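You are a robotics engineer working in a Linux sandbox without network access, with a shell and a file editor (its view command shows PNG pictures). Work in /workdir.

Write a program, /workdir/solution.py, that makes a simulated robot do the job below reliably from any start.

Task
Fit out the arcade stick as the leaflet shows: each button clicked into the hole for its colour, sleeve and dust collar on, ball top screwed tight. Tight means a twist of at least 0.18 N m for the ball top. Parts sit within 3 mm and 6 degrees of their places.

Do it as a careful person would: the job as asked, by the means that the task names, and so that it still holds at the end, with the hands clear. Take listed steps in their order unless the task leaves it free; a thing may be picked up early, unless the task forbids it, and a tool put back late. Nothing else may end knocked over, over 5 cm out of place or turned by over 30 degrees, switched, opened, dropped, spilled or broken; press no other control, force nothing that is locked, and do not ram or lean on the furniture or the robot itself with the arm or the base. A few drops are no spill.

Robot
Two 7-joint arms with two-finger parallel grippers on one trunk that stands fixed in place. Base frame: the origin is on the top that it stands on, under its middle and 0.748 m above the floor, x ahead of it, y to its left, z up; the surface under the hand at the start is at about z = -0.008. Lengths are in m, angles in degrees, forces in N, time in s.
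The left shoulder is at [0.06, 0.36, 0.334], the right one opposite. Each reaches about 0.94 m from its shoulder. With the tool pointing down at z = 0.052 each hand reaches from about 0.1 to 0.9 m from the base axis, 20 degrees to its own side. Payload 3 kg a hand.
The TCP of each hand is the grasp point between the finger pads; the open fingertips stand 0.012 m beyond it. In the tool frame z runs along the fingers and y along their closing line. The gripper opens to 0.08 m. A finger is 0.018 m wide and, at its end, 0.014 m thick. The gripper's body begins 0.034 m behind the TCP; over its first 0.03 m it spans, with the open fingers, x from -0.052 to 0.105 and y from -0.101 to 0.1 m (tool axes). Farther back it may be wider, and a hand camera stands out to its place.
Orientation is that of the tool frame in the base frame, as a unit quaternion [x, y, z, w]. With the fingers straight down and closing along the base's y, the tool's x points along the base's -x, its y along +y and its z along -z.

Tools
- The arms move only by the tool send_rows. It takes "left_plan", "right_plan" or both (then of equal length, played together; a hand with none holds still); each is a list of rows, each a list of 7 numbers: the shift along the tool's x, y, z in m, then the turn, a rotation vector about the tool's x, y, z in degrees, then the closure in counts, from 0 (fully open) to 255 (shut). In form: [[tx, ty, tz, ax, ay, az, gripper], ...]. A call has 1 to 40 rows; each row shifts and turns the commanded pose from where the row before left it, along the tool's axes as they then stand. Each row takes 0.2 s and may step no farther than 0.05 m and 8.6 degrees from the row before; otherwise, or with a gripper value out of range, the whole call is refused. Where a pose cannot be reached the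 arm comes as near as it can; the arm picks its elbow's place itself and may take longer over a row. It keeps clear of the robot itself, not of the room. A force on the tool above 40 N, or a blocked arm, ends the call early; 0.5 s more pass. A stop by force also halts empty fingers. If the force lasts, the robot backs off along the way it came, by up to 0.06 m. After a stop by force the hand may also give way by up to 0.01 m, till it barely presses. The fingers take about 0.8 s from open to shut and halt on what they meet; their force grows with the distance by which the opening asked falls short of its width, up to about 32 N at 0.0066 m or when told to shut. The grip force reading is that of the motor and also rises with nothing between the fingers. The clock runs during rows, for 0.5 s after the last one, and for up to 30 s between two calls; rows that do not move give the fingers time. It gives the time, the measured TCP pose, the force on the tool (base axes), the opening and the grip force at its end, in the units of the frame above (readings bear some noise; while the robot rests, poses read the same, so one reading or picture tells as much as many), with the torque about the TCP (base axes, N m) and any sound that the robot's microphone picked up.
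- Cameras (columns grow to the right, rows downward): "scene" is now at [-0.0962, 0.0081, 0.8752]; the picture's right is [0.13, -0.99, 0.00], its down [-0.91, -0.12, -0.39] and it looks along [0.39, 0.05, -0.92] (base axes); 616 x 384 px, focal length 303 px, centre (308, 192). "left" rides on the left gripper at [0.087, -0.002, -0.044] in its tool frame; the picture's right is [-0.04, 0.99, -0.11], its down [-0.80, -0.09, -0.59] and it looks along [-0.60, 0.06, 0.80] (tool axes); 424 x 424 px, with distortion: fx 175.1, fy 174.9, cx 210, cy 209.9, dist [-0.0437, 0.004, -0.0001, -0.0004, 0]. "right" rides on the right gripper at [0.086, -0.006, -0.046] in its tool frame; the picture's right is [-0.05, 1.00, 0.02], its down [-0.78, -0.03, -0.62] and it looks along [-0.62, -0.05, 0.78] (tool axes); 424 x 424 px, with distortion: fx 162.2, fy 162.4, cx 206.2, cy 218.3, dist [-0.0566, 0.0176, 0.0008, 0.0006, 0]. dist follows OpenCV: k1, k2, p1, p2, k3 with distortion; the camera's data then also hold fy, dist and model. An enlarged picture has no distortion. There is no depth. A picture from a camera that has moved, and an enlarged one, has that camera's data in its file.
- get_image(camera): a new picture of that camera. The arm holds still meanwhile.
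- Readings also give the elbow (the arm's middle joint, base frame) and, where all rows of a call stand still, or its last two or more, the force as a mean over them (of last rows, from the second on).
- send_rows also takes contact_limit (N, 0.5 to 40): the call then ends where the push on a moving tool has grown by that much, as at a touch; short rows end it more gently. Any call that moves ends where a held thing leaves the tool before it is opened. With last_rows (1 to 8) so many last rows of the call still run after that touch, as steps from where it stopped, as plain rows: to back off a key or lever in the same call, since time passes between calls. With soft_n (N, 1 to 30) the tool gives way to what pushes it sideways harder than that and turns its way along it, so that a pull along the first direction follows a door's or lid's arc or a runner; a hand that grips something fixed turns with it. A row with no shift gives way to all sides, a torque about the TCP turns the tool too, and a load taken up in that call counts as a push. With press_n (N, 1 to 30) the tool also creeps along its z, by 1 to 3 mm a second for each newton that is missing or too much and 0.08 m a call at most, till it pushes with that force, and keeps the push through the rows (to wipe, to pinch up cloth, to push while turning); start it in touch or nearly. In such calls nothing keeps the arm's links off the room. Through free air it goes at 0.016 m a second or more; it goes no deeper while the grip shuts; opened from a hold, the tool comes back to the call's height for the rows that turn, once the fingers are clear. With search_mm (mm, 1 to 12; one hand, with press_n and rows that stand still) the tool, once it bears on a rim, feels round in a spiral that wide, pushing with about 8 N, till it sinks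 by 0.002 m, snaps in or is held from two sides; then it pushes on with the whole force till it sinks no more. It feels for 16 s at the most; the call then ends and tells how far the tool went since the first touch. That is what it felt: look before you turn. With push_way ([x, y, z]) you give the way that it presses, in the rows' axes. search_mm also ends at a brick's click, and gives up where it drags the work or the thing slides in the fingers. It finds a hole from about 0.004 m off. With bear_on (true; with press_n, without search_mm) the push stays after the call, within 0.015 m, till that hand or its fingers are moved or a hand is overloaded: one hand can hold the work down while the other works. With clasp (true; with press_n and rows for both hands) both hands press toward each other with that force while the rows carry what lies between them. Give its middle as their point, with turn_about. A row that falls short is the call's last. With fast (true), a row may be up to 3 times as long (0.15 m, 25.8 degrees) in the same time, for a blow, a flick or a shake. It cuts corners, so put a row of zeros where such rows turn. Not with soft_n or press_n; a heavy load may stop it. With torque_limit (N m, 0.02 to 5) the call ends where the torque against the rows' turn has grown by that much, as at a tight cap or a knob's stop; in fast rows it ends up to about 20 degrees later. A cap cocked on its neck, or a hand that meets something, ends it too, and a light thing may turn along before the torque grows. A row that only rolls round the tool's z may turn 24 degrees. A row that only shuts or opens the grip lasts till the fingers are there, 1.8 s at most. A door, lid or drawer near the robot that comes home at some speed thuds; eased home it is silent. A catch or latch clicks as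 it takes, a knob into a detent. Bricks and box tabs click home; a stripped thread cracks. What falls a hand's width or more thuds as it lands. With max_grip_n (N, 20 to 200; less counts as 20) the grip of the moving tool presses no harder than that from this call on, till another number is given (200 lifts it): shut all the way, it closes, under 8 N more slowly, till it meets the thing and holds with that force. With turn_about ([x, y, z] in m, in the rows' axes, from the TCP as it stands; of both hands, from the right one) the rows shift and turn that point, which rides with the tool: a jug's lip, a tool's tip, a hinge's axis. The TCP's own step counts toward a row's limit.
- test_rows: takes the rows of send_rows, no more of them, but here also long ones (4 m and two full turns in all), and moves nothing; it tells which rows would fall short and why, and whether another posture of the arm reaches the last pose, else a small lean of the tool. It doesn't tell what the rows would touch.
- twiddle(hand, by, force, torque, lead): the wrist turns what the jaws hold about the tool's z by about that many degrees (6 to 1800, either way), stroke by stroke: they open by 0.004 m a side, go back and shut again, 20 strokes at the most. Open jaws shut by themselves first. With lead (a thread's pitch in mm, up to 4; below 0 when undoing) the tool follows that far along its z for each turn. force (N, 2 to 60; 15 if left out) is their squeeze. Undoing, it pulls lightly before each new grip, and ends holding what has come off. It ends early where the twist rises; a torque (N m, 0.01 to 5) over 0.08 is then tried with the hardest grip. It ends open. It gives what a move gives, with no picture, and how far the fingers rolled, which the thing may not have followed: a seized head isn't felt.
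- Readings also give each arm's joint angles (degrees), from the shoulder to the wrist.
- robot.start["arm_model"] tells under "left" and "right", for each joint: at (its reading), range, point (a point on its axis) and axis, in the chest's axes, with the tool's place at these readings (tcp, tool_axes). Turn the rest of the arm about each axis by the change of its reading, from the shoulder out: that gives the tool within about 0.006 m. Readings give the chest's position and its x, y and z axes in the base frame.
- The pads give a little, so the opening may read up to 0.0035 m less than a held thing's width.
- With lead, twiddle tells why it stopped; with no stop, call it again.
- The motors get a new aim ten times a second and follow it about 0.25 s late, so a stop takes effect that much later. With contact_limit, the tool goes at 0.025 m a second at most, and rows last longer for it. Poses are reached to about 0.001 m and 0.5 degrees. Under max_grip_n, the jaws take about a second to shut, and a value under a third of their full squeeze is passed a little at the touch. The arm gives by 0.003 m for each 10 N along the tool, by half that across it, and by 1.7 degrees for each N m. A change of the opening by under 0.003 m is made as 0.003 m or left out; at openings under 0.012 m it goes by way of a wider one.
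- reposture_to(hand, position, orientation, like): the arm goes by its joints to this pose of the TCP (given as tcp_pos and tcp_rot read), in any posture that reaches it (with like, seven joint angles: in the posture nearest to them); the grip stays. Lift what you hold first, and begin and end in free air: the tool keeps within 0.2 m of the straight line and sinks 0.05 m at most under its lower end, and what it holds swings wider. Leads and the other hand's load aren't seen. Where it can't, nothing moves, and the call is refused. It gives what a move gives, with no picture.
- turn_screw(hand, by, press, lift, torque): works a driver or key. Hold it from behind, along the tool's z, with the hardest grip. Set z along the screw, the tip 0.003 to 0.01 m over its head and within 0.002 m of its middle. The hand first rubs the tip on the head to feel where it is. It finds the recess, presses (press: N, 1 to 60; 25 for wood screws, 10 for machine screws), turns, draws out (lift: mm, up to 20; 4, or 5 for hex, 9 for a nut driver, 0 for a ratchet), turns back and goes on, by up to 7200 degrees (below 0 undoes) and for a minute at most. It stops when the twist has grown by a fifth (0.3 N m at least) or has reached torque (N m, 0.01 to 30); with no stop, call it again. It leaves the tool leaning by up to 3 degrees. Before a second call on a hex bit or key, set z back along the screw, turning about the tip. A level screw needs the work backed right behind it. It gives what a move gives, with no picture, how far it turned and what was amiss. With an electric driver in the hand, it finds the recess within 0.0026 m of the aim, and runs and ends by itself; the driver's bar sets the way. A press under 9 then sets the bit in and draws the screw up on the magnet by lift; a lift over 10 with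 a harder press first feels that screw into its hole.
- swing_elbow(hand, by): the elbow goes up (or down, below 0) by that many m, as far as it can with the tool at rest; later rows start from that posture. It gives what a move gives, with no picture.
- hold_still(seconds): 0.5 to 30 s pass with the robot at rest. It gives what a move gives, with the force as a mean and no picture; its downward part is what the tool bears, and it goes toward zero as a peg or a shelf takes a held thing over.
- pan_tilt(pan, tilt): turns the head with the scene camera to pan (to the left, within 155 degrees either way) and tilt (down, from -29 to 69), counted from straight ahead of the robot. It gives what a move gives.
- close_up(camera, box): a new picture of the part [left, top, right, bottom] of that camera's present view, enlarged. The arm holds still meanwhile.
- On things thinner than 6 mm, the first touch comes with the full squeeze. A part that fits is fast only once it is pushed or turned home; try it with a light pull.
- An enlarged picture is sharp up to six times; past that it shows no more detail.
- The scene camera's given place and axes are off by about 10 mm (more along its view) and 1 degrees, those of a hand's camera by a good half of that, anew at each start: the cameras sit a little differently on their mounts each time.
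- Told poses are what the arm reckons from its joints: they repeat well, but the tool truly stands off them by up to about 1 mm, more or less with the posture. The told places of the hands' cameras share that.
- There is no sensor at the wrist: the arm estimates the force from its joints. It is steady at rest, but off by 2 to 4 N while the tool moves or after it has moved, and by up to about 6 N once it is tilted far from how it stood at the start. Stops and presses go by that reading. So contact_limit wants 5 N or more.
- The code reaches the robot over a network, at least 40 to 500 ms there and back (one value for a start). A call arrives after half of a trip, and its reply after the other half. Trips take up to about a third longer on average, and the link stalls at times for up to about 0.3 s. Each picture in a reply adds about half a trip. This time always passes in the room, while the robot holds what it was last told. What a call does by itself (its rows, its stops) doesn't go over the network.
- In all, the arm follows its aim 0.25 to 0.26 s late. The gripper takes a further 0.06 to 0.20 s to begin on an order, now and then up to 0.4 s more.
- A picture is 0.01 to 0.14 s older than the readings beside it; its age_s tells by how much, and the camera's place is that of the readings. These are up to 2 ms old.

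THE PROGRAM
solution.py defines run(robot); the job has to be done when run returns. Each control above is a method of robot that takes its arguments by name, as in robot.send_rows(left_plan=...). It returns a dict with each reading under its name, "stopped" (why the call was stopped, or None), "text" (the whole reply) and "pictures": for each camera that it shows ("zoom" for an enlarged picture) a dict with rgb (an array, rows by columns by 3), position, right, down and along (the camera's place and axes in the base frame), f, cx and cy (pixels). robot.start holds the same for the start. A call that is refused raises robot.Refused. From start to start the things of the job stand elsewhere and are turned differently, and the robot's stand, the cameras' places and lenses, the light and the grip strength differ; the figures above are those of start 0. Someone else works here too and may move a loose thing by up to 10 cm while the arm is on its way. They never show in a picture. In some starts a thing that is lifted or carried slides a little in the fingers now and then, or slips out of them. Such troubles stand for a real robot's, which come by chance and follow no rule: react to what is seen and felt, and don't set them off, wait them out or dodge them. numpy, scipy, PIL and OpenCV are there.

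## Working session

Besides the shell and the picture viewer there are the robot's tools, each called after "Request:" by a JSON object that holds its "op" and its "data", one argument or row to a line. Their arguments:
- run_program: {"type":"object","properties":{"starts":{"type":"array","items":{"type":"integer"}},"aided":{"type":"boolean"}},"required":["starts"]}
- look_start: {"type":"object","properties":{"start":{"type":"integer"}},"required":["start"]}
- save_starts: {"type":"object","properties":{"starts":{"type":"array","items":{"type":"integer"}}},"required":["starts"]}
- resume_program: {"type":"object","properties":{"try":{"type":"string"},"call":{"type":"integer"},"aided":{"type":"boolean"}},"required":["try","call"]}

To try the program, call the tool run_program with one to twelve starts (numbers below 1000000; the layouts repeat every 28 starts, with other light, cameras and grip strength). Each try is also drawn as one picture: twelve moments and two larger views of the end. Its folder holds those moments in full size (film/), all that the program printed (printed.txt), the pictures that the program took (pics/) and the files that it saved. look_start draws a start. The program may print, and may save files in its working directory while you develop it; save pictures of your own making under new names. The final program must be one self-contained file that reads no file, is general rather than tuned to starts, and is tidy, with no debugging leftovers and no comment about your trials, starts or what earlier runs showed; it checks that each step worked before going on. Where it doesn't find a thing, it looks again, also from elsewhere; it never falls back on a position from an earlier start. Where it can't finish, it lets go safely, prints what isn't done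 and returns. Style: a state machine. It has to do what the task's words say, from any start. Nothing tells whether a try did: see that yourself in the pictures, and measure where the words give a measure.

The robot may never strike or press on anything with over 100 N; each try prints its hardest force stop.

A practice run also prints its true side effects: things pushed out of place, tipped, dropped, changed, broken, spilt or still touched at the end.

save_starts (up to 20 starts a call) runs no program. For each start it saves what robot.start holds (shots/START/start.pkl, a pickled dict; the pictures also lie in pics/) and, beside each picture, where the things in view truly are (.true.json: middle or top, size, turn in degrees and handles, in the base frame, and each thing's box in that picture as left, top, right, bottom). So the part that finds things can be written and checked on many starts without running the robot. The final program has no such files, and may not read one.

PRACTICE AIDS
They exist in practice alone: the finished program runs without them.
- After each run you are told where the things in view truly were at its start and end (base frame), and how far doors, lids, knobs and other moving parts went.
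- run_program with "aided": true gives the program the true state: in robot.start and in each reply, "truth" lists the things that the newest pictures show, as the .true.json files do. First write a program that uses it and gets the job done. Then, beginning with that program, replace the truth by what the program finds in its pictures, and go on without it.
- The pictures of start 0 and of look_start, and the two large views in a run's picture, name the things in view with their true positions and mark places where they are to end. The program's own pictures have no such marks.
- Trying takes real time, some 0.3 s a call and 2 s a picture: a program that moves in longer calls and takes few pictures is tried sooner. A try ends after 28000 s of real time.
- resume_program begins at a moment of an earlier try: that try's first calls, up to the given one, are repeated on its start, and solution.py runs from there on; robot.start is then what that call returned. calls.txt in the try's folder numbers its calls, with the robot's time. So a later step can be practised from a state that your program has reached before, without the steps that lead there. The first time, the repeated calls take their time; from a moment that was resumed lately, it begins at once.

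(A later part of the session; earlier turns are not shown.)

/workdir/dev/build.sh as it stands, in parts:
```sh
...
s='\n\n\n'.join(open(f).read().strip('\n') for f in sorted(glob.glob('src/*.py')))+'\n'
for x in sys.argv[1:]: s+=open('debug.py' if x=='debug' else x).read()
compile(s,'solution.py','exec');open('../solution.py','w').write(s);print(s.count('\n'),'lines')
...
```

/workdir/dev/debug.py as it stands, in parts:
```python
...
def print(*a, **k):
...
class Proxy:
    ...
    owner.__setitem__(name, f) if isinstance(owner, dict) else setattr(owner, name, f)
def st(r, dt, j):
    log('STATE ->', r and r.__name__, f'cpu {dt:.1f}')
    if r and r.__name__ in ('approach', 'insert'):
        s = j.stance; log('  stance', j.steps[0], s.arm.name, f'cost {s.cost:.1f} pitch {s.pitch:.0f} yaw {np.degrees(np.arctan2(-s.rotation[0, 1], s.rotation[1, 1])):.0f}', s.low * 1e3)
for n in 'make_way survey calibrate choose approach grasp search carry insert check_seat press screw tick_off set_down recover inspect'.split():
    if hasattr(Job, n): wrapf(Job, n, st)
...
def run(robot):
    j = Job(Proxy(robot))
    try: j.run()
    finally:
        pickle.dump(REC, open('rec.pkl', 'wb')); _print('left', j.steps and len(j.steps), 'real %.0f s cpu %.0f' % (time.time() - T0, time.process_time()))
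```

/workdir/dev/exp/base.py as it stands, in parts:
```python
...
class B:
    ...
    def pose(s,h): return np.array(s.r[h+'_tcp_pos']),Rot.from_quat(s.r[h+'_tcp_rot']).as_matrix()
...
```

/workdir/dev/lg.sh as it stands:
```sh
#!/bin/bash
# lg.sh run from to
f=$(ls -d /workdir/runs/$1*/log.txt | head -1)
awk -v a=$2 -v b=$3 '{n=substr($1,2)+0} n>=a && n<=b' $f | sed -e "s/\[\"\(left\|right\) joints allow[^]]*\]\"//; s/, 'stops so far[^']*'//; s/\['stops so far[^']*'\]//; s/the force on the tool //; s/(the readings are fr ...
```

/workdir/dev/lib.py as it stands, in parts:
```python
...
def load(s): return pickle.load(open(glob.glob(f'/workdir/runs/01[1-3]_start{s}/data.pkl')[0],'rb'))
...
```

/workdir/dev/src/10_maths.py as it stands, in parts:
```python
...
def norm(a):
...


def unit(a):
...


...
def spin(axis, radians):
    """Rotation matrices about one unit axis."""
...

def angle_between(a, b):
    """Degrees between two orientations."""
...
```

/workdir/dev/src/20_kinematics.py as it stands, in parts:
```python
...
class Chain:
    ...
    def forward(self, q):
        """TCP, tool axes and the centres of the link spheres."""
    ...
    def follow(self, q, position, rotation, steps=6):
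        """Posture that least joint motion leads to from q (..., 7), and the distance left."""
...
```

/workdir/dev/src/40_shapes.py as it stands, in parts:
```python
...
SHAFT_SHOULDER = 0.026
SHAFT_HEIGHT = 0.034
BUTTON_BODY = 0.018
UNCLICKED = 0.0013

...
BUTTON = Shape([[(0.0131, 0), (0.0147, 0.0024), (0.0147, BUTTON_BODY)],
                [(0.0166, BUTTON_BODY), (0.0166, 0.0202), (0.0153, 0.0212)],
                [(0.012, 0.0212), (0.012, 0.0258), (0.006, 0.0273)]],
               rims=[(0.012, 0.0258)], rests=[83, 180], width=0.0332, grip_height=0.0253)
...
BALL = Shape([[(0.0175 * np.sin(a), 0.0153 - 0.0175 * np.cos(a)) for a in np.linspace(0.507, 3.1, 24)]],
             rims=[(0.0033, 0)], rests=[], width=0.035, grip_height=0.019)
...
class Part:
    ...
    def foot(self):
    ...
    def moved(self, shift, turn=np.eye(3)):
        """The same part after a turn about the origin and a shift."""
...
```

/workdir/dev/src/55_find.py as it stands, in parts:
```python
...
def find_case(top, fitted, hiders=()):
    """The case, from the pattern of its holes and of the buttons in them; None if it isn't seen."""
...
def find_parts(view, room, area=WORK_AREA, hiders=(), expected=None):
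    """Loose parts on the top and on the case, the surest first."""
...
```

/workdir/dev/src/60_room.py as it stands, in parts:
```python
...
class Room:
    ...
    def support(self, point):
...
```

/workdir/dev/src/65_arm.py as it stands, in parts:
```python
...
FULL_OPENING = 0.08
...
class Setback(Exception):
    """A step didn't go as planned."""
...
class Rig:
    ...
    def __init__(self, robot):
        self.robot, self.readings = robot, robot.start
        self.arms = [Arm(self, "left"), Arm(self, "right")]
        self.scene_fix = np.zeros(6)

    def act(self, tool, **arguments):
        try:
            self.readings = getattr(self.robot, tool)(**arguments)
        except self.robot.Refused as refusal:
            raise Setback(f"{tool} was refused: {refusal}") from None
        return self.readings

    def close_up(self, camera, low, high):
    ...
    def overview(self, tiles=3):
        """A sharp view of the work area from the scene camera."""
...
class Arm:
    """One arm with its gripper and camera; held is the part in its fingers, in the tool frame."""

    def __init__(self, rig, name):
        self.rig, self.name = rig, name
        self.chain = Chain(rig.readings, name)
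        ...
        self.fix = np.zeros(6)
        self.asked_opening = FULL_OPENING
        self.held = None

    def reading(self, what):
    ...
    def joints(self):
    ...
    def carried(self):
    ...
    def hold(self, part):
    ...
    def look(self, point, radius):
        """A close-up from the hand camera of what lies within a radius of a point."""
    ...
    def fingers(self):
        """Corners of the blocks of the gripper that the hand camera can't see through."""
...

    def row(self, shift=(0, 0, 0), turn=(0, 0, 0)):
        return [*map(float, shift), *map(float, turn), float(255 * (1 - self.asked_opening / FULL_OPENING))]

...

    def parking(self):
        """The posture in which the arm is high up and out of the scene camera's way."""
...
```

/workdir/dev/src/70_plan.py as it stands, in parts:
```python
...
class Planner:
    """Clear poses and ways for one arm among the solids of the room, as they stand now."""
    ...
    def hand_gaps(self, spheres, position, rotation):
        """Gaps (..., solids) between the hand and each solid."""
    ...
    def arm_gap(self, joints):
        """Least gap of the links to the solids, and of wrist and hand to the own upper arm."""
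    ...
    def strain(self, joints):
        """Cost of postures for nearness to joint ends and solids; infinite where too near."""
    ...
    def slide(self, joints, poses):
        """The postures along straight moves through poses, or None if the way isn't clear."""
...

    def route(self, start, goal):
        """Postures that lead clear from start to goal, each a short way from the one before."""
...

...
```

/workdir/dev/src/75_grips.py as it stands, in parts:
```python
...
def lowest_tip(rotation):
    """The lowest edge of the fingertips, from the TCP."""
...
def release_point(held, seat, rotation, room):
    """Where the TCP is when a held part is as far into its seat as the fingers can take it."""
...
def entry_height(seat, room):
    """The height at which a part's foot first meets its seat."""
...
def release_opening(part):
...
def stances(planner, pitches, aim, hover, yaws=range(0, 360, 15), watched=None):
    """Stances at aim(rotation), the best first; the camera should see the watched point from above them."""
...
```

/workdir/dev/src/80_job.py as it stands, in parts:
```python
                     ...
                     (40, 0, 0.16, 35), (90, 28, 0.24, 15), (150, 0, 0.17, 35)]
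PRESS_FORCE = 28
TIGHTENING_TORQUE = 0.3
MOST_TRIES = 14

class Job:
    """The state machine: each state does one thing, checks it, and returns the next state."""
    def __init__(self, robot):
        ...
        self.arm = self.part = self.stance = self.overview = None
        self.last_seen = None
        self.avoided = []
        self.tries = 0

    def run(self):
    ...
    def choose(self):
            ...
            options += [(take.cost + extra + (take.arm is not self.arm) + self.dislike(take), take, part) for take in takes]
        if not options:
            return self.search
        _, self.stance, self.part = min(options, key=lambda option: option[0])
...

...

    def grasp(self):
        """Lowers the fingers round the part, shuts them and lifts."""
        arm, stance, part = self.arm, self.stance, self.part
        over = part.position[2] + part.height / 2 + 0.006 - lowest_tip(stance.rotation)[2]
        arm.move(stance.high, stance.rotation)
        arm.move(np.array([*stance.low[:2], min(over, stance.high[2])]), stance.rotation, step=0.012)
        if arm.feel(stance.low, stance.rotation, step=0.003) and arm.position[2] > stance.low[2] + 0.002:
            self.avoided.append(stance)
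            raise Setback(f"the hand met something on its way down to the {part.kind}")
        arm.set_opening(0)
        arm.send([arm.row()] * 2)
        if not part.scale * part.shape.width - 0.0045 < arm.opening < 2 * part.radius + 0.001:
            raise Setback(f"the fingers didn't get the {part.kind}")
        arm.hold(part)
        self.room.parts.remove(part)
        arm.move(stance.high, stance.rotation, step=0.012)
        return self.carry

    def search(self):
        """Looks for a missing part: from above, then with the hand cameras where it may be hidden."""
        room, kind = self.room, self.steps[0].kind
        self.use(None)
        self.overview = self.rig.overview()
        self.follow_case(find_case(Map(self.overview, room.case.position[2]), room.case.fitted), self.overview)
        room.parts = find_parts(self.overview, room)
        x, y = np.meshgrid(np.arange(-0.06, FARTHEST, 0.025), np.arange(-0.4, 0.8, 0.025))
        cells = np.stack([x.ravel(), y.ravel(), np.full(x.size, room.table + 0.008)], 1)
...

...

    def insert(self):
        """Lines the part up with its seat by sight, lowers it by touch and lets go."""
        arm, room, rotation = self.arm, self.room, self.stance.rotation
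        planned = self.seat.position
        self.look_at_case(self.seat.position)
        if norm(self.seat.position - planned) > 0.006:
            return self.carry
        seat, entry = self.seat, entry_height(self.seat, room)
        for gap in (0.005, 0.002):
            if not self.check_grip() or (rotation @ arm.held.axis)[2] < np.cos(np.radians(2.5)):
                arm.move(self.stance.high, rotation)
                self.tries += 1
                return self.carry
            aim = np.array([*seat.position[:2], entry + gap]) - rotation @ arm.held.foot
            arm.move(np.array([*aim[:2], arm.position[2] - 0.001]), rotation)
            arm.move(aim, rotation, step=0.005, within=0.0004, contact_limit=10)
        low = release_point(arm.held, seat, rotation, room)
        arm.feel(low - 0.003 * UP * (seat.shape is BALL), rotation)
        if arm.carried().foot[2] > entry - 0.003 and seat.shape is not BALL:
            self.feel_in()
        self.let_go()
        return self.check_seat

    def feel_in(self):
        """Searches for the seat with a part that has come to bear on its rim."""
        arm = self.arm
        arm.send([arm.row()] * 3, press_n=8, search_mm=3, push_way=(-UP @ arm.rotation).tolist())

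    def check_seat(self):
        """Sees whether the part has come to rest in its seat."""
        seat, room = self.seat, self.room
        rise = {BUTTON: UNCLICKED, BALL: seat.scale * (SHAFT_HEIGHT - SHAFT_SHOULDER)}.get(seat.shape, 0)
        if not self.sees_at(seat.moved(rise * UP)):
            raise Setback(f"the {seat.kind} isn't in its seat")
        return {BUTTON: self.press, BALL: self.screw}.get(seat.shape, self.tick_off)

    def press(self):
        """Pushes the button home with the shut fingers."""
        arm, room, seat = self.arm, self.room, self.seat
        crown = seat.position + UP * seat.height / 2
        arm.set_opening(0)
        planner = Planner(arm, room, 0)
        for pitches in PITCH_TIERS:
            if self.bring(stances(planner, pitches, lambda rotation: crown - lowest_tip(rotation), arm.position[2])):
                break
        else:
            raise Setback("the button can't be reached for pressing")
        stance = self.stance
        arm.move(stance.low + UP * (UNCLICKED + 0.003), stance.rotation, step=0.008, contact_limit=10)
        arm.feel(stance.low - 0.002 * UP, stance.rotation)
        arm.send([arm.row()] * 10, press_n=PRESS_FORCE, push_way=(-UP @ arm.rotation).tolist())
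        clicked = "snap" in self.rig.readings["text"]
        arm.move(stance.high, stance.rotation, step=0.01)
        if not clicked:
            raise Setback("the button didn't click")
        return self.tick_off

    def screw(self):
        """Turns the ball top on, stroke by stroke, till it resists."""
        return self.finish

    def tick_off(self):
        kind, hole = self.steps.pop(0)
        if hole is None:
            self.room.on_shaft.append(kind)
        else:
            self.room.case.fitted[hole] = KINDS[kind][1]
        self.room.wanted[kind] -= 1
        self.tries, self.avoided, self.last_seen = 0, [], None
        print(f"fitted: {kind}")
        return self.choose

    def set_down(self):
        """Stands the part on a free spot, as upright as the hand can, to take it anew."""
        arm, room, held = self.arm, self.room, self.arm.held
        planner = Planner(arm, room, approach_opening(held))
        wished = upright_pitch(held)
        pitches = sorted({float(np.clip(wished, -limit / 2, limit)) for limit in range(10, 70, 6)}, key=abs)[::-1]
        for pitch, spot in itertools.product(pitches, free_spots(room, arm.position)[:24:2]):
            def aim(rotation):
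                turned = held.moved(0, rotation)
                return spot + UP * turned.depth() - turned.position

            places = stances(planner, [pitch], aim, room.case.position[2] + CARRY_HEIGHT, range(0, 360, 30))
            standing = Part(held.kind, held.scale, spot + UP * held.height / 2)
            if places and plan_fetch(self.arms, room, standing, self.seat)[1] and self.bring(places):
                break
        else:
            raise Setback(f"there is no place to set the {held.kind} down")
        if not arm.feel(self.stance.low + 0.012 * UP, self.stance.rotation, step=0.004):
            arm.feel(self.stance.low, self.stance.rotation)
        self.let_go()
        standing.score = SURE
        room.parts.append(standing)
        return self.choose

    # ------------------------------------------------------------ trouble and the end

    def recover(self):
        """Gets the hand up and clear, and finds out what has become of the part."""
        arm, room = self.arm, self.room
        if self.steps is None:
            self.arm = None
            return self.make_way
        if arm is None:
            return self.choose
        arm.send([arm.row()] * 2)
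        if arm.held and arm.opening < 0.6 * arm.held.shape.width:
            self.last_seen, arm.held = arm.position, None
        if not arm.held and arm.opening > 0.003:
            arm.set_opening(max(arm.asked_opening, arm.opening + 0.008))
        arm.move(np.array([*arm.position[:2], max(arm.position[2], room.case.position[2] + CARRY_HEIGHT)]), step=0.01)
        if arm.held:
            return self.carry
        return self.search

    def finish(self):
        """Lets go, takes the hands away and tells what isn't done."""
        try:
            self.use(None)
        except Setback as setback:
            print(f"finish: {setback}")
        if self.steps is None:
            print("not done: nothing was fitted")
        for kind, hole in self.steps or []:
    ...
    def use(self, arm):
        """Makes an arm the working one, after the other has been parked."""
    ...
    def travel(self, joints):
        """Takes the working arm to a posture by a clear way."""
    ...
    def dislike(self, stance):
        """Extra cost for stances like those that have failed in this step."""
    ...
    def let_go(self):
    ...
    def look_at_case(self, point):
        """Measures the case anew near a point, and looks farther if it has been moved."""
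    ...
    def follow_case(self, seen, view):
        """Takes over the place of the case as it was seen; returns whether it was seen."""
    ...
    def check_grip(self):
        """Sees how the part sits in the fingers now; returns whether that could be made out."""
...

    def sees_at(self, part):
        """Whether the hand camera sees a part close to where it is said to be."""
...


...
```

Request:
{"op": "resume_program", "data": {
  "try": "014_start3",
  "call": 97
}}

```text
start 3: the program ran to its end; ended at 185 s after 46 calls; force stops 8, the hardest at 93 N; side effects: none; picture: runs/017_start3/film.png
truly, at the start (base frame, m): arcade stick case middle [0.311, 0.057, 0.038], turned -101.0 degrees; shaft sleeve middle [0.126, 0.171, 0.007], turned 100.0 degrees; dust collar middle [0.47, 0.132, -0.001], turned 45.0 degrees; red arcade button middle [0.12, 0.031, 0.008], turned -16.0 degrees; blue arcade button middle [0.161, -0.023, 0.008], turned 110.0 degrees; green arcade button middle [0.416, 0.237, 0.008], turned 36.0 degrees; yellow arcade button middle [0.46, -0.133, 0.008], turned -176.0 degrees; green arcade button middle [0.415, -0.26, 0.008], turned 162.0 degrees; yellow arcade button middle [0.077, -0.059, 0.008], turned -99.0 degrees; red arcade button middle [0.29, -0.208, 0.008], turned 152.0 degrees; blue arcade button middle [0.307, 0.263, 0.008], turned -151.0 degrees; ball top middle [0.429, -0.053, 0.011], turned -14.0 degrees; arcade stick leaflet middle [0.619, 0.051, 0.12], turned -91.0 degrees; dust filter middle [0.384, -0.335, -0.003], turned -90.0 degrees; white fan middle [0.378, -0.423, 0.001], turned -64.0 degrees; thumb nut middle [0.411, -0.472, 0.0], turned 128.0 degrees
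truly, at the end (base frame, m): arcade stick case middle [0.311, 0.057, 0.038], turned -101.0 degrees; shaft sleeve middle [0.126, 0.171, 0.007], turned 100.0 degrees; dust collar middle [0.47, 0.132, -0.001], turned 45.0 degrees; red arcade button middle [0.12, 0.031, 0.008], turned -16.0 degrees; blue arcade button middle [0.161, -0.023, 0.008], turned 110.0 degrees; green arcade button middle [0.416, 0.237, 0.008], turned 36.0 degrees; yellow arcade button middle [0.311, -0.067, 0.041], turned -171.0 degrees; green arcade button middle [0.415, -0.26, 0.008], turned 162.0 degrees; yellow arcade button middle [0.077, -0.059, 0.008], turned -99.0 degrees; red arcade button middle [0.29, -0.208, 0.008], turned 152.0 degrees; blue arcade button middle [0.307, 0.263, 0.008], turned -151.0 degrees; ball top middle [0.429, -0.053, 0.011], turned -14.0 degrees; dust filter middle [0.293, -0.327, -0.003], turned -88.0 degrees; dust filter middle [0.218, -0.317, -0.003], turned -89.0 degrees; dust filter middle [0.384, -0.335, -0.003], turned -90.0 degrees; arcade stick leaflet middle [0.619, 0.051, 0.12], turned -91.0 degrees
z 68.8 F 3.9 op 0.02  
z 68.6 F 11.1 op 0.02  
z 68.3 F 13.9 op 0.02  
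z 68.2 F 17.1 op 0.02  
z 67.1 F 22.3 op 0.02  snap
z 67.1 F 25.5 op 0.02  
0 4 z 67.7 F 1.2 op 0.0003 STOP 40 
0 3 z 67.7 F -0.7 op 0.0 STOP 90 
0.008 4 z 67.9 F 1.9 op 0.0081 STOP 88 
0.008 3 z 67.6 F 0.1 op 0.0081 STOP 90 
0.015 4 z 67.5 F 1.7 op 0.0151 STOP 80 
0.015 3 z 67.8 F 0.8 op 0.0151 STOP 93 
0.02 4 z 67.5 F 0.3 op 0.02 STOP 40 
0.02 3 z 67.7 F -0.2 op 0.02 STOP 80
```

```bash
cd /workdir/runs/014_start3; grep -o "changed by as much.*" log.txt | head -1 | cut -c1-260; ./../../dev/lg.sh 014 0 64 170 | grep -v " found " | cut -c1-150 | awk 'NR%1==0' | grep -c repo; ../../dev/lg.sh 014 0 523 | grep "STATE" | awk '{c[$4]+=$6; n[$4]++} END{for(k in c) print k, n[k], c[k]}'; cat printed.txt | tail -3; grep stance log.txt | cut -c1-130 | head -16
```

```text
changed by as much as was asked; the commanded pose now lies on the row's line, as far along as the tool got ["right joints allow a turn about the tool's z of: [150.0, -280.0]", "stopped in row 6 (right hand): the force on the tool changed by as much as was as
37
insert 7 2.7
calibrate 1 4.4
carry 7 0
survey 1 0
finish 1 0
press 7 0
choose 15 42.4
approach 14 17.8
grasp 14 13
tick_off 6 1.2
check_seat 7 1.4
search 8 0
[523] not done: collar
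[523] not done: ball top
left 5 real 456 s cpu 84
[64]   stance Step(kind='yellow button', hole=3) right cost 3.5 pitch 0 yaw 15 [ 459.7 -132.8   20.3]
[77]   stance Step(kind='yellow button', hole=3) right cost 2.5 pitch 0 yaw 20 [310.7 -66.3  64.2]
[99]   stance Step(kind='green button', hole=2) right cost 3.1 pitch 0 yaw -120 [416.8 238.   20.3]
[114]   stance Step(kind='green button', hole=2) right cost 2.1 pitch 0 yaw -120 [329.2 -30.6  64.2]
[136]   stance Step(kind='blue button', hole=1) right cost 2.8 pitch 0 yaw -105 [307.8 264.5  20.3]
[161]   stance Step(kind='blue button', hole=1) right cost 2.7 pitch 0 yaw -120 [367.  277.5  20.3]
[178]   stance Step(kind='blue button', hole=1) right cost 2.1 pitch 0 yaw -120 [337.1  11.4  64.2]
[200]   stance Step(kind='red button', hole=0) left cost 3.0 pitch 0 yaw -60 [ 290.4 -208.3   20.3]
[218]   stance Step(kind='red button', hole=0) left cost 2.2 pitch 0 yaw -60 [331.3  54.6  64.2]
[240]   stance Step(kind='blue button', hole=7) left cost 5.3 pitch 10 yaw 165 [160.9 -23.5  20.3]
[253]   stance Step(kind='blue button', hole=7) left cost 1.8 pitch 10 yaw 170 [267.4 -52.7  65.6]
[276]   stance Step(kind='red button', hole=6) right cost 11.6 pitch -10 yaw -135 [119.8  31.2  20.3]
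[293]   stance Step(kind='red button', hole=6) right cost 5.8 pitch -8 yaw -150 [286.2 -16.4  65.4]
[314]   stance Step(kind='yellow button', hole=5) left cost 12.0 pitch -20 yaw 150 [ 76.9 -59.5  20.4]
[334]   stance Step(kind='yellow button', hole=5) left cost 6.3 pitch -20 yaw -150 [293.5  25.3  66.6]
[372]   stance Step(kind='yellow button', hole=5) right cost 16.1 pitch 15 yaw 30 [293.8  25.5  63. ]
```

```bash
cd /workdir; cat > dev/exp/e23.py <<'E'
import numpy as np, re
from scipy.spatial.transform import Rotation as Ro
def run(robot):
    h='right'
    def send(rows,**k): return robot.send_rows(**{h+'_plan':rows},**k)
    def row(dz=0,a=0,op=0): return [0,0,dz,0,0,a,255*(1-op/0.08)]
    def tell(r): 
        R=Ro.from_quat(r[h+'_tcp_rot']).as_matrix()
        ex=[l[:40] for l in r['text'].split('\n') if l.startswith('heard')]
        return f"z {r[h+'_tcp_pos'][2]*1e3:.1f} yaw {np.degrees(np.arctan2(-R[0,1],R[1,1])):.0f} F {r[h+'_contact_force']} Mz {r[h+'_moment'][2]} op {r[h+'_opening']} {(r['stopped'] or '')[11:90]} {ex or ''}"
    print(tell(robot.start), robot.start[h+'_joint angles'])
    for i in range(3):
        print('pull',tell(send([row(-0.0008)]*4))); print(' down',tell(send([row(0.0008)]*4+[row(0.0004)])))
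        print(' turn',tell(send([row(0,24)]*2,torque_limit=0.3)))
    for i in range(22):
        r0=send([row(0,0,0.043)]+[row(0,-24,0.043)]*6+[row(0.0004,0,0.043),row(),row()])
        r=send([row(0,24)]*6 if i<14 else [row(0,8)]*18,torque_limit=0.3)
        if i%4==0 or r['stopped'] or i>13: print(i,r0[h+'_moment'][2],tell(r))
        if r['stopped'] and i>10: break
    print(r[h+'_joint angles'])
    for i in range(4): print(tell(send([row(0,1)]*3)))
    print('open',tell(send([row(0,0,0.043)]*2)))
E
cp dev/exp/e23.py solution.py
```

```text
(no output)
```

Request:
{"op": "resume_program", "data": {
  "try": "008_start3",
  "call": 73
}}

```text
start 3: the program ran to its end; ended at 205 s after 48 calls; force stops 0; side effects: the hand isn't clear of as ball; picture: runs/018_start3/film.png
truly, at the start (base frame, m): arcade stick case middle [0.311, 0.057, 0.038], turned -101.0 degrees; shaft sleeve middle [0.126, 0.171, 0.007], turned 100.0 degrees; dust collar middle [0.47, 0.132, -0.001], turned 45.0 degrees; red arcade button middle [0.12, 0.031, 0.008], turned -16.0 degrees; blue arcade button middle [0.161, -0.023, 0.008], turned 110.0 degrees; green arcade button middle [0.416, 0.237, 0.008], turned 36.0 degrees; yellow arcade button middle [0.46, -0.133, 0.008], turned -176.0 degrees; green arcade button middle [0.415, -0.26, 0.008], turned 162.0 degrees; yellow arcade button middle [0.077, -0.059, 0.008], turned -99.0 degrees; red arcade button middle [0.29, -0.208, 0.008], turned 152.0 degrees; blue arcade button middle [0.307, 0.263, 0.008], turned -151.0 degrees; ball top middle [0.429, -0.053, 0.011], turned -14.0 degrees; arcade stick leaflet middle [0.619, 0.051, 0.12], turned -91.0 degrees; dust filter middle [0.384, -0.335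, -0.003], turned -90.0 degrees; white fan middle [0.378, -0.423, 0.001], turned -64.0 degrees; thumb nut middle [0.411, -0.472, 0.0], turned 128.0 degrees
truly, at the end (base frame, m): arcade stick case middle [0.311, 0.056, 0.038], turned -101.0 degrees; shaft sleeve middle [0.329, 0.147, 0.06], turned 50.0 degrees; dust collar middle [0.329, 0.147, 0.052], turned 86.0 degrees; red arcade button middle [0.12, 0.031, 0.008], turned -16.0 degrees; blue arcade button middle [0.161, -0.023, 0.008], turned 110.0 degrees; green arcade button middle [0.416, 0.237, 0.008], turned 36.0 degrees; yellow arcade button middle [0.311, -0.067, 0.041], turned -180.0 degrees; green arcade button middle [0.415, -0.26, 0.008], turned 162.0 degrees; yellow arcade button middle [0.077, -0.059, 0.008], turned -99.0 degrees; red arcade button middle [0.29, -0.208, 0.008], turned 152.0 degrees; blue arcade button middle [0.307, 0.263, 0.008], turned -151.0 degrees; ball top middle [0.329, 0.147, 0.091], turned -56.0 degrees; arcade stick leaflet middle [0.619, 0.051, 0.12], turned -91.0 degrees
z 99.8 yaw 50 F [-1.9, 1.3, 0.0] Mz 0.0 op 0.0341   [55.5, 25.3, 6.4, 122.0, -5.2, 32.9, 15.6]
pull z 103.5 yaw 50 F [-1.2, 0.0, -0.9] Mz -0.03 op 0.0341  
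 down z 100.1 yaw 50 F [-1.7, -0.4, -0.1] Mz 0.09 op 0.0341  
 turn z 99.6 yaw 2 F [-1.4, 0.0, 0.7] Mz 0.07 op 0.0341  
pull z 99.6 yaw 2 F [0.1, 2.5, -7.1] Mz 0.06 op 0.0341  
 down z 99.6 yaw 2 F [-1.3, -0.3, 0.0] Mz 0.07 op 0.0341  
 turn z 99.5 yaw -46 F [0.4, 0.2, 0.2] Mz 0.18 op 0.0341  
pull z 99.5 yaw -46 F [1.7, 2.5, -7.1] Mz 0.18 op 0.0341  
 down z 99.5 yaw -46 F [0.3, -0.4, 0.0] Mz 0.18 op 0.0341  
 turn z 99.4 yaw -94 F [0.5, -3.2, -1.1] Mz -0.01 op 0.0341  
0 0.03 z 97.9 yaw -95 F [-0.3, -3.0, 0.0] Mz 0.07 op 0.0343  
4 0.02 z 96.6 yaw -94 F [-1.7, -3.7, 0.1] Mz 0.1 op 0.0341  
8 0.09 z 95.3 yaw -94 F [-1.2, -4.2, 1.1] Mz 0.06 op 0.0341  
12 -0.05 z 93.5 yaw -94 F [-0.8, -3.4, -1.4] Mz 0.1 op 0.0341  
14 0.14 z 92.4 yaw -94 F [-0.9, -4.5, -1.0] Mz -0.04 op 0.0343  
15 -0.01 z 92.1 yaw -94 F [-1.8, -3.1, 0.6] Mz 0.12 op 0.0346  
16 0.18 z 91.9 yaw -81 F [-0.8, -0.1, -0.7] Mz -0.12 op 0.0341 row 18 (right hand): the torque grew by the amount asked; the commanded pose is 
[120.8, 50.0, -61.0, 117.3, 59.1, 51.4, 106.8]
z 92.0 yaw -83 F [-2.3, -1.7, 0.2] Mz 0.39 op 0.0341  
z 92.1 yaw -86 F [0.5, -0.1, -0.3] Mz 0.31 op 0.0341  
z 92.1 yaw -89 F [-2.2, -1.2, 0.6] Mz 0.57 op 0.0341  
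z 92.2 yaw -92 F [-2.2, -0.4, -0.3] Mz 0.61 op 0.0341  
open z 92.1 yaw -93 F [-1.1, -0.3, -0.3] Mz 0.01 op 0.0432
```

```bash
cd /workdir/dev; python3 - <<'E'
import re
s=open('src/65_arm.py').read()
a=s.index("    def row(self"); b=s.index("    def parking")
s=s[:a]+'''    def line(self, position, rotation, step):
        """Poses on a straight way from the present aim."""
        start, axes = self.aim
        turn = np.zeros(3) if rotation is None else Rotation.from_matrix(axes.T @ rotation).as_rotvec()
        count = int(np.clip(np.ceil(max(norm(position - start) / step, np.degrees(norm(turn)) / 6)), 1, 40))
        return [(start + share * (position - start), axes @ Rotation.from_rotvec(share * turn).as_matrix())
                for share in np.linspace(0, 1, count + 1)[1:]]

    def arc(self, pivot, degrees, step, sink=0.0):
        """Poses of a clockwise turn about the upright line through a pivot."""
        start, axes = self.aim
        shares = np.linspace(0, 1, 2 + int(abs(degrees) / step))[1:]
        return [(pivot + turn @ (start - pivot) - share * sink * UP, turn @ axes)
                for share, turn in zip(shares, spin(UP, -np.radians(degrees) * shares))]

    def plan(self, poses):
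        """The rows that lead from the present aim through poses."""
        closure = 255 * (1 - self.asked_opening / FULL_OPENING)
        rows = [[*(position - start) @ axes, *Rotation.from_matrix(axes.T @ rotation).as_rotvec(degrees=True), closure]
                for (start, axes), (position, rotation) in zip([self.aim, *poses], poses)]
        return {f"{self.name}_plan": np.array(rows).tolist()}

    def play(self, poses, **options):
        """Goes through poses; returns why that was stopped, if it was."""
        stopped = self.rig.act("send_rows", **self.plan(poses), **options)["stopped"]
        self.aim = (self.position, self.rotation) if stopped or "press_n" in options else poses[-1]
        return stopped

    def can_reach(self, position, rotation):
        return "fall short" not in self.rig.robot.test_rows(**self.plan(self.line(position, rotation, 0.02)))["text"]

    def move(self, position, rotation=None, step=0.02, **options):
        """Goes straight to a pose."""
        for _ in range(3):
            stopped = self.play(self.line(position, rotation, step), **options)
            if stopped:
                raise Setback(stopped)
            if norm(position - self.position) < 0.002:
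                return
            self.aim = self.position, self.rotation
        raise Setback("the arm fell short of its aim")

    def rise(self, level):
        """Goes straight up to a level, also out of a touch."""
        for _ in range(3):
            goal = np.array([*self.aim[0][:2], max(level, self.position[2])])
            if not self.play(self.line(goal, None, 0.01)):
                return
        raise Setback("the hand can't be raised")

    def feel(self, position, step=0.0012):
        """Creeps towards a point; returns whether a touch stopped it."""
        start, axes = self.aim
        stopped = self.play(self.line(position, None, step), contact_limit=6)
        if stopped and "as was asked" not in stopped:
            raise Setback(stopped)
        if stopped:
            way = unit(position - start)
            self.aim = start + way * dot(self.position - start, way), axes
        return bool(stopped)

    def set_opening(self, opening):
        self.asked_opening = min(opening, FULL_OPENING)
        self.play([self.aim] * 2)

    def reposture(self, joints):
        position, rotation, _ = self.chain.forward(joints)
        stopped = self.rig.act("reposture_to", hand=self.name, position=position.tolist(), like=joints.tolist(),
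                               orientation=Rotation.from_matrix(rotation).as_quat().tolist())["stopped"]
        arrived = not stopped and norm(position - self.position) < 0.002
        self.aim = (position, rotation) if arrived else (self.position, self.rotation)
        if stopped:
            raise Setback(stopped)

'''+s[b:]
s=s.replace("""        self.asked_opening = FULL_OPENING
        self.held = None
""","""        self.aim = self.position, self.rotation
        self.asked_opening = FULL_OPENING
        self.held = None
""")
s=s.replace('''    """One arm with its gripper and camera; held is the part in its fingers, in the tool frame."""''','''    """One arm with its gripper and camera.

    aim is the pose that it was last told; held is the part in its fingers, in the tool frame.
    """''')
s=s.replace("""        self.scene_fix = np.zeros(6)
""","""        self.scene_fix = np.zeros(6)
        self.heard_snap = False
""")
s=s.replace("""from None
        return self.readings""","""from None
        self.heard_snap |= any(line.startswith("heard") and "snap" in line for line in self.readings["text"].splitlines())
        return self.readings""")
open('src/65_arm.py','w').write(s)

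s=open('src/70_plan.py').read()
s=s.replace('''    def route(self''','''    def free_turn(self, pivot, most):
        """How many of so many degrees the hand can turn, clockwise about the upright line through a pivot."""
        run, angles = [self.arm.joints], np.linspace(0, most, 2 + int(abs(most) / 6))
        position, rotation, _ = self.chain.forward(run[0])
        for turn in spin(UP, -np.radians(angles[1:])):
            run.append(self.chain.follow(run[-1], pivot + turn @ (position - pivot), turn @ rotation, 1)[0])
        run = np.array(run)
        gap = np.minimum(self.arm_gap(run), self.hand_gaps(self.hand, *self.chain.forward(run)[:2]).min(1))
        margin = self.chain.margin(run).min(1)
        free = (gap > min(0.01, gap[0] - 0.001)) & (margin > min(8, margin[0] - 1))
        return angles[np.cumprod(free).sum() - 1]

    def route(self''')
open('src/70_plan.py','w').write(s)

s=open('src/40_shapes.py').read()
s=s.replace("SHAFT_HEIGHT = 0.034\n","SHAFT_HEIGHT = 0.034\nTHREAD_LEAD = 0.001\n")
open('src/40_shapes.py','w').write(s)

s=open('src/80_job.py').read()
def rep(name,new):
    global s
    a=s.index(f"    def {name}(self"); m=re.search(r"\n    (def |# ---|@)",s[a+10:]); b=a+10+m.start()
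    s=s[:a]+new.strip('\n')+"\n"+s[b:] if new else s[:a]+s[b+1:]
s=s.replace("""PRESS_FORCE = 28
TIGHTENING_TORQUE = 0.3
""","""PRESS_FORCE = 32
TIGHTENING_TORQUE = 0.3
STROKE = 160
""")
s=s.replace("""        self.last_seen = None
        self.avoided = []
        self.tries = 0
""","""        self.last_seen = self.fasten = None
        self.avoided = []
        self.tries = self.turned = 0
""")
rep('grasp','''
    def grasp(self):
        """Lowers the fingers round the part, shuts them and lifts."""
        arm, stance, part = self.arm, self.stance, self.part
        over = self.room.support(part.position) + part.scale * BALL.height + 0.005 - lowest_tip(stance.rotation)[2]
        arm.move(np.array([*stance.low[:2], min(over, stance.high[2])]), stance.rotation, step=0.012)
        if not self.lower(stance.low, 0.003):
            self.avoided.append(stance)
            raise Setback(f"the hand met something on its way down to the {part.kind}")
        arm.set_opening(0)
        if not 0.6 * part.shape.width < arm.opening < 2 * part.radius + 0.001:
            raise Setback(f"the fingers didn't get the {part.kind}")
        arm.hold(part)
        self.room.parts.remove(part)
        arm.move(stance.high, stance.rotation, step=0.012)
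        return self.carry
''')
rep('insert','''
    def insert(self):
        """Lines the part up with its seat by sight and lowers it by touch."""
        arm, room, rotation = self.arm, self.room, self.stance.rotation
        planned = self.seat.position
        self.look_at_case(self.seat.position)
        if norm(self.seat.position - planned) > 0.006:
            return self.carry
        seat, entry = self.seat, entry_height(self.seat, room)
        for gap in (0.005, 0.002):
            if not self.check_grip() or arm.carried().tilt > 2.5:
                raise Setback(f"the {seat.kind} has slid in the fingers")
            aim = np.array([*seat.position[:2], entry + gap]) - rotation @ arm.held.foot
            arm.move(aim, rotation, step=0.005, contact_limit=10)
        low = release_point(arm.held, seat, rotation, room)
        low[:2] = aim[:2]
        if seat.shape is BALL:
            arm.feel(low - 0.003 * UP)
            return self.catch_thread
        self.rig.heard_snap = False
        if not self.lower(low, 0.0012):
            arm.play([arm.aim] * 3, press_n=6, search_mm=3, push_way=(-UP @ rotation).tolist())
        if arm.carried().foot[2] > entry - 0.004:
            raise Setback(f"the {seat.kind} didn't find its seat")
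        self.let_go()
        return self.check_seat
''')
rep('feel_in','')
rep('check_seat','''
    def check_seat(self):
        """Sees whether the part has come to rest in its seat."""
        if not self.is_seated(self.arm.look(self.seat.position, 0.035), self.arm.fingers()):
            raise Setback(f"the {self.seat.kind} isn't seen in its seat")
        return self.press if self.seat.shape is BUTTON else self.tick_off
''')
rep('press','''
    def press(self):
        """Pushes the button home with the shut fingers, little by little, till it clicks."""
        arm, self.fasten = self.arm, self.press
        crown = self.seat.position + UP * (self.seat.height / 2 + UNCLICKED)
        arm.set_opening(0)
        self.go_over(lambda rotation: crown - lowest_tip(rotation))
        arm.move(self.stance.low + 0.003 * UP, self.stance.rotation, step=0.005, contact_limit=10)
        unloaded, push = arm.reading("contact_force")[2], 0
        arm.feel(self.stance.low - 0.001 * UP)
        while not self.rig.heard_snap and push < PRESS_FORCE and arm.aim[0][2] > self.stance.low[2] - 0.016:
            stopped = arm.play(arm.line(arm.aim[0] - 0.0015 * UP, None, 0.0006))
            push = PRESS_FORCE if stopped else arm.reading("contact_force")[2] - unloaded
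        home = self.rig.heard_snap or (push >= PRESS_FORCE and abs(arm.position[2] + UNCLICKED - self.stance.low[2]) < 0.001)
        arm.rise(self.stance.high[2])
        if not home:
            self.fasten = None
            raise Setback("the button didn't click")
        return self.tick_off

    def catch_thread(self):
        """Turns the ball top, still held, till a light pull shows that it is on the thread."""
        arm, pivot = self.arm, self.seat.position
        planner = Planner(arm, self.room, arm.opening)
        for _ in range(2):
            arm.play(arm.arc(pivot, planner.free_turn(pivot, -30), 8, 0.0005))
            self.turned = planner.free_turn(pivot, 90)
            arm.play(arm.arc(pivot, self.turned, 6, 0.0005), torque_limit=TIGHTENING_TORQUE)
            level, rest = arm.position[2], np.array([*arm.aim[0][:2], arm.position[2]])
            arm.play(arm.line(rest + 0.003 * UP, None, 0.0008))
            caught = arm.position[2] < level + 0.0015
            arm.play(arm.line(rest, None, 0.001))
            if caught:
                self.fasten = self.screw
                self.let_go()
                return self.screw
        print("catch_thread: the thread hasn't caught")
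        arm.rise(self.stance.high[2])
        return self.set_down
''')
rep('screw','''
    def screw(self):
        """Takes the ball top anew and turns it on, stroke by stroke, till it resists or the elbow has strayed."""
        arm, k = self.arm, self.seat.scale
        gap = release_opening(self.seat) + 0.002
        self.look_at_case(self.seat.position)
        pivot = self.seat.position + UP * k * max(0.0, SHAFT_HEIGHT - SHAFT_SHOULDER - THREAD_LEAD * self.turned / 360)
        arm.set_opening(gap)
        self.go_over(lambda rotation: pivot + 0.001 * UP, afresh=True)
        if not self.lower(self.stance.low, 0.004):
            raise Setback("the hand met something on its way down to the ball top")
        planner, elbow = Planner(arm, self.room, gap), None
        while elbow is None or norm(arm.reading("elbow") - elbow) < 0.05:
            if self.turned > 2 * 360 * (SHAFT_HEIGHT - SHAFT_SHOULDER) / THREAD_LEAD:
                raise Setback("the ball top doesn't get tight")
            arm.play(arm.arc(pivot, planner.free_turn(pivot, -STROKE / (2 if elbow is None else 1)), 8.5))
            arm.set_opening(0)
            stroke = planner.free_turn(pivot, STROKE)
            if arm.play(arm.arc(pivot, stroke, 8.5, k * THREAD_LEAD * stroke / 360), torque_limit=TIGHTENING_TORQUE):
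                return self.tighten
            self.turned += max(stroke, 12)
            arm.set_opening(gap)
            elbow = arm.reading("elbow") if elbow is None else elbow
        arm.rise(self.stance.high[2])
        return self.screw

    def tighten(self):
        """Twists the ball top slowly, and reads the twist from what goes when the fingers open."""
        arm = self.arm
        arm.play(arm.arc(self.seat.position, 7, 1))
        twist = arm.reading("moment")[2]
        arm.set_opening(arm.opening + 0.008)
        twist -= arm.reading("moment")[2]
        arm.rise(self.stance.high[2])
        if twist < 0.85 * TIGHTENING_TORQUE:
            self.turned += 60
            return self.screw
        return self.check_seat
''')
s=s.replace("self.tries, self.avoided, self.last_seen = 0, [], None","self.tries, self.avoided, self.last_seen, self.fasten = 0, [], None, None")
rep('recover','''
    def recover(self):
        """Gets the hand up and clear, and finds out what has become of the part."""
        arm, room = self.arm, self.room
        if self.steps is None:
            self.arm = None
            return self.make_way
        if arm:
            arm.play([arm.aim] * 2)
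            if arm.held and arm.opening < 0.6 * arm.held.shape.width:
                self.last_seen, arm.held = arm.position, None
            if not arm.held and arm.opening > arm.asked_opening + 0.003:
                arm.set_opening(arm.opening + 0.008)
            arm.rise(max(room.case.position[2] + CARRY_HEIGHT, self.stance.high[2] if self.stance else 0))
            if arm.held:
                return self.carry
        self.use(None)
        self.overview = self.rig.overview()
        self.follow_case(find_case(Map(self.overview, room.case.position[2]), room.case.fitted), self.overview)
        room.parts = find_parts(self.overview, room)
        if arm and (self.fasten or self.is_seated(self.overview)):
            self.use(arm)
            room.parts = [part for part in room.parts if norm(part.position - self.seat.position) > 0.01]
            return self.fasten or {BUTTON: self.press, BALL: self.screw}.get(self.seat.shape, self.tick_off)
        return self.search
''')
s=s.replace('''        """Looks for a missing part: from above, then with the hand cameras where it may be hidden."""
        room, kind = self.room, self.steps[0].kind
        self.use(None)
        self.overview = self.rig.overview()
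        self.follow_case(find_case(Map(self.overview, room.case.position[2]), room.case.fitted), self.overview)
        room.parts = find_parts(self.overview, room)
''','''        """Looks for a missing part with the hand cameras, first where the scene camera can't see."""
        room, kind = self.room, self.steps[0].kind
''')
s=s.replace("""        if not options:
            return self.search""","""        if not options:
            return self.recover""")
rep('bring','''
    def bring(self, places, afresh=False):
        """Takes the hand over one of the stances; returns whether there was one.

        It goes in straight lines if it can, unless the posture is to be chosen afresh.
        """
        arm = self.arm
        if not places:
            return False
        planner = Planner(arm, self.room, arm.opening)
        places = sorted(places, key=lambda place: place.cost + self.dislike(place) + angle_between(place.rotation, arm.rotation) / 90)
        good = [place for place in places if place.cost < places[0].cost + 2 and not afresh]
        for rise, place in itertools.product((0, 0.035, 0.1), good[:6]):
            level = max(arm.position[2], place.high[2]) + rise
            poses = [(np.array([*arm.position[:2], level]), arm.rotation), (np.array([*place.high[:2], level]), place.rotation),
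                     (place.high, place.rotation)]
            run = planner.slide(arm.joints, poses)
            if run is None:
                continue
            down, _ = arm.chain.follow(run[-1:], place.low, place.rotation)
            if planner.strain(down) < planner.strain(place.joints[None]) + 1.5:
                for position, rotation in poses:
                    if norm(position - arm.position) > 0.003 or angle_between(rotation, arm.rotation) > 2:
                        arm.move(position, rotation)
                break
        else:
            place = places[0]
            self.travel(place.joints)
        self.stance = place
        if not arm.can_reach(place.low, place.rotation):
            self.avoided.append(place)
            raise Setback("the arm can't go down there")
        return True

    def go_over(self, aim, afresh=False):
        """Takes the empty hand over aim(rotation), as upright as it can be there."""
        planner = Planner(self.arm, self.room, self.arm.opening)
        hover = self.seat.position[2] + self.seat.height / 2 + 0.035
        if not any(self.bring(stances(planner, pitches, aim, hover), afresh) for pitches in PITCH_TIERS):
            raise Setback(f"the hand can't get at the {self.seat.kind}")

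    def lower(self, point, step):
        """Lowers the hand by touch, past light brushes; returns whether it got to the point."""
        for _ in range(3):
            level = self.arm.position[2]
            if not self.arm.feel(point, step) or self.arm.position[2] < point[2] + 0.002:
                return True
            if self.arm.position[2] > level - 0.0007:
                break
        return False
''')
a=s.index("    def sees_at"); b=s.index("\n\ndef run(")
s=s[:a]+'''    def is_seated(self, view, hiders=()):
        """Whether a view shows the step's part in its seat."""
        part = self.seat.moved(UP * UNCLICKED / 2 * (self.seat.shape is BUTTON))
        seen = fit(view, part, (0.0005, 0.0005, 0.002, 0.5, 0.5, 0), (0.004, 0.002, 0.001), hiders)
        return seen.score > 0.55 and norm(seen.position - part.position) < 0.0025
'''+s[b:]
open('src/80_job.py','w').write(s)

s=open('debug.py').read()
s=s.replace("press screw tick_off","press catch_thread screw tighten tick_off")
s=s.replace("""def st(r, dt, j):
""","""class Pk(pickle.Pickler):
    def persistent_id(s, o):
        if isinstance(o, type) and globals().get(o.__name__) is o and o.__name__ != 'Rotation': return o.__name__
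        if isinstance(o, Shape): return next(n for n in ('BUTTON', 'SLEEVE', 'COLLAR', 'BALL') if o is globals()[n])
        if isinstance(o, Proxy): return 'PROXY'
        if isinstance(o, View): return 'NONE'
class Un(pickle.Unpickler):
    def persistent_load(s, n): return globals().get(n)
def st(r, dt, j):
    if r and r.__name__ in ('choose', 'carry', 'screw'): Pk(open(f'state_{NCALL[0]}.pkl', 'wb')).dump((j, r.__name__, NCALL[0]))
""")
s=s.replace("""    j = Job(Proxy(robot))
    try""","""    global PROXY
    PROXY = Proxy(robot)
    if 'STATE' in globals():
        import io, base64, zlib
        j, name, NCALL[0] = Un(io.BytesIO(zlib.decompress(base64.b64decode(STATE)))).load()
        j.make_way = getattr(j, name)
        if 'patch' in globals(): patch(j)
    else: j = Job(PROXY)
    try""")
open('debug.py','w').write(s)
E
cat > resume.sh <<'E'
#!/bin/bash
# resume.sh run call [extra]: builds a debug solution that goes on from a dumped state
cd /workdir/dev; f=$(ls ../runs/$1*/state_$2.pkl | head -1)
python3 -c "
import base64,zlib,sys
print('STATE=',base64.b64encode(zlib.compress(open('$f','rb').read())))" > /tmp/state.py
shift; shift; ./build.sh debug /tmp/state.py "$@"
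E
chmod +x resume.sh; cat build.sh; ./build.sh debug; python3 -m pyflakes ../solution.py 2>&1 | head; python3 -c "import ast;ast.parse(open('../solution.py').read())"
```

```text
#!/bin/bash
# build.sh [debug|extra files...] : cat src/*.py (+ extras) into solution.py
cd /workdir/dev
python - "$@" <<'P'
import glob,sys
s='\n\n\n'.join(open(f).read().strip('\n') for f in sorted(glob.glob('src/*.py')))+'\n'
for x in sys.argv[1:]: s+=open('debug.py' if x=='debug' else x).read()
compile(s,'solution.py','exec');open('../solution.py','w').write(s);print(s.count('\n'),'lines')
P
1888 lines
python3.13: No module named pyflakes
```

Request:
{"op": "run_program", "data": {
  "starts": [3,1],
  "aided": true
}}

```text
start 3: the program ran to its end; ended at 791 s after 511 calls; force stops 3, the hardest at 54 N; side effects: none; picture: runs/019_start3/film.png
truly, at the start (base frame, m): arcade stick case middle [0.311, 0.057, 0.038], turned -101.0 degrees; shaft sleeve middle [0.126, 0.171, 0.007], turned 100.0 degrees; dust collar middle [0.47, 0.132, -0.001], turned 45.0 degrees; red arcade button middle [0.12, 0.031, 0.008], turned -16.0 degrees; blue arcade button middle [0.161, -0.023, 0.008], turned 110.0 degrees; green arcade button middle [0.416, 0.237, 0.008], turned 36.0 degrees; yellow arcade button middle [0.46, -0.133, 0.008], turned -176.0 degrees; green arcade button middle [0.415, -0.26, 0.008], turned 162.0 degrees; yellow arcade button middle [0.077, -0.059, 0.008], turned -99.0 degrees; red arcade button middle [0.29, -0.208, 0.008], turned 152.0 degrees; blue arcade button middle [0.307, 0.263, 0.008], turned -151.0 degrees; ball top middle [0.429, -0.053, 0.011], turned -14.0 degrees; arcade stick leaflet middle [0.619, 0.051, 0.12],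 turned -91.0 degrees; dust filter middle [0.384, -0.335, -0.003], turned -90.0 degrees; white fan middle [0.378, -0.423, 0.001], turned -64.0 degrees; thumb nut middle [0.411, -0.472, 0.0], turned 128.0 degrees
truly, at the end (base frame, m): arcade stick case middle [0.311, 0.056, 0.038], turned -101.0 degrees; shaft sleeve middle [0.328, 0.148, 0.06], turned 104.0 degrees; dust collar middle [0.327, 0.148, 0.052], turned 45.0 degrees; red arcade button middle [0.287, -0.016, 0.041], turned -29.0 degrees; blue arcade button middle [0.268, -0.053, 0.041], turned 80.0 degrees; green arcade button middle [0.329, -0.029, 0.041], turned 36.0 degrees; yellow arcade button middle [0.311, -0.067, 0.041], turned -169.0 degrees; green arcade button middle [0.289, 0.068, 0.041], turned -145.0 degrees; yellow arcade button middle [0.295, 0.025, 0.041], turned -39.0 degrees; red arcade button middle [0.331, 0.055, 0.041], turned 153.0 degrees; blue arcade button middle [0.337, 0.012, 0.041], turned -157.0 degrees; ball top middle [0.328, 0.148, 0.091], turned -75.0 degrees; second window handle middle [0.782, -0.174, 0.53], turned to 0.0 degrees (shut 0.0, open 90.0); second window sash middle [0.848, -0.283, 0.743], turned to 0.0 degrees (shut 0.0, open 80.0)
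truly, parts that move: second window sash turns from 0 (shut) to 80 (open) degrees: 0 at the start, 0 to 0 on the way, 0 at the end; second window handle turns from 0 (shut) to 90 (open) degrees: 0 at the start, 0 to 0 on the way, 0 at the end
left [] real 641 s cpu 40

start 1: the program ran to its end; ended at 1322 s after 763 calls; force stops 0; side effects: none; picture: runs/019_start1/film.png
truly, at the start (base frame, m): arcade stick case middle [0.329, 0.148, 0.04], turned 105.0 degrees; dust collar middle [0.518, -0.045, 0.005], turned 42.0 degrees; red arcade button middle [0.53, -0.149, 0.013], turned 164.0 degrees; yellow arcade button middle [0.219, -0.232, 0.013], turned 80.0 degrees; green arcade button middle [0.263, 0.384, 0.013], turned -141.0 degrees; blue arcade button middle [0.141, 0.038, 0.013], turned 165.0 degrees; green arcade button middle [0.36, -0.127, 0.013], turned -108.0 degrees; blue arcade button middle [0.16, 0.213, 0.013], turned 125.0 degrees; red arcade button middle [0.432, -0.081, 0.013], turned -17.0 degrees; yellow arcade button middle [0.068, -0.156, 0.013], turned -2.0 degrees; ball top middle [0.365, 0.367, 0.015], turned -26.0 degrees; arcade stick leaflet middle [0.598, 0.236, 0.128], turned -87.0 degrees; second window handle middle [0.8, -0.043, 0.537], turned to 0.0 degrees (shut 0.0, open 90.0); dust filter middle [0.433, -0.263, 0.004], turned -107.0 degrees; white fan middle [0.46, -0.358, 0.007], turned -75.0 degrees; speed knob middle [0.519, -0.45, 0.009], turned 73.0 degrees
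truly, at the end (base frame, m): arcade stick case middle [0.329, 0.148, 0.04], turned 105.0 degrees; shaft sleeve middle [0.167, 0.131, 0.012], turned 120.0 degrees; dust collar middle [0.518, -0.045, 0.005], turned 42.0 degrees; red arcade button middle [0.53, -0.149, 0.013], turned 164.0 degrees; yellow arcade button middle [0.219, -0.232, 0.013], turned 80.0 degrees; green arcade button middle [0.263, 0.384, 0.013], turned -141.0 degrees; blue arcade button middle [0.141, 0.038, 0.013], turned 165.0 degrees; green arcade button middle [0.36, -0.127, 0.013], turned -108.0 degrees; blue arcade button middle [0.16, 0.213, 0.013], turned 125.0 degrees; red arcade button middle [0.432, -0.081, 0.013], turned -17.0 degrees; yellow arcade button middle [0.068, -0.156, 0.013], turned -2.0 degrees; ball top middle [0.365, 0.367, 0.015], turned -26.0 degrees; second window handle middle [0.8, -0.043, 0.537], turned to 0.0 degrees (shut 0.0, open 90.0)
truly, parts that move: second window handle turns from 0 (shut) to 90 (open) degrees: 0 at the start, 0 to 0 on the way, 0 at the end; second window sash turns from 0 (shut) to 80 (open) degrees: 0 at the start, 0 to 0 on the way, 0 at the end
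[55] calibrate: reposture_to was refused: it found no way there; nothing moved
[107] calibrate: reposture_to was refused: it found no way there; nothing moved
[162] calibrate: reposture_to was refused: it found no way there; nothing moved
[216] calibrate: reposture_to was refused: it found no way there; nothing moved
[270] calibrate: reposture_to was refused: it found no way there; nothing moved
[323] calibrate: reposture_to was refused: it found no way there; nothing moved
[376] calibrate: reposture_to was refused: it found no way there; nothing moved
[379] make_way: reposture_to was refused: it found no way there; nothing moved
[433] calibrate: reposture_to was refused: it found no way there; nothing moved
[487] calibrate: reposture_to was refused: it found no way there; nothing moved
[542] calibrate: reposture_to was refused: it found no way there; nothing moved
[597] calibrate: reposture_to was refused: it found no way there; nothing moved
[649] calibrate: reposture_to was refused: it found no way there; nothing moved
[704] calibrate: reposture_to was refused: it found no way there; nothing moved
[759] calibrate: reposture_to was refused: it found no way there; nothing moved
[763] not done: nothing was fitted
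left None real 801 s cpu 106
```

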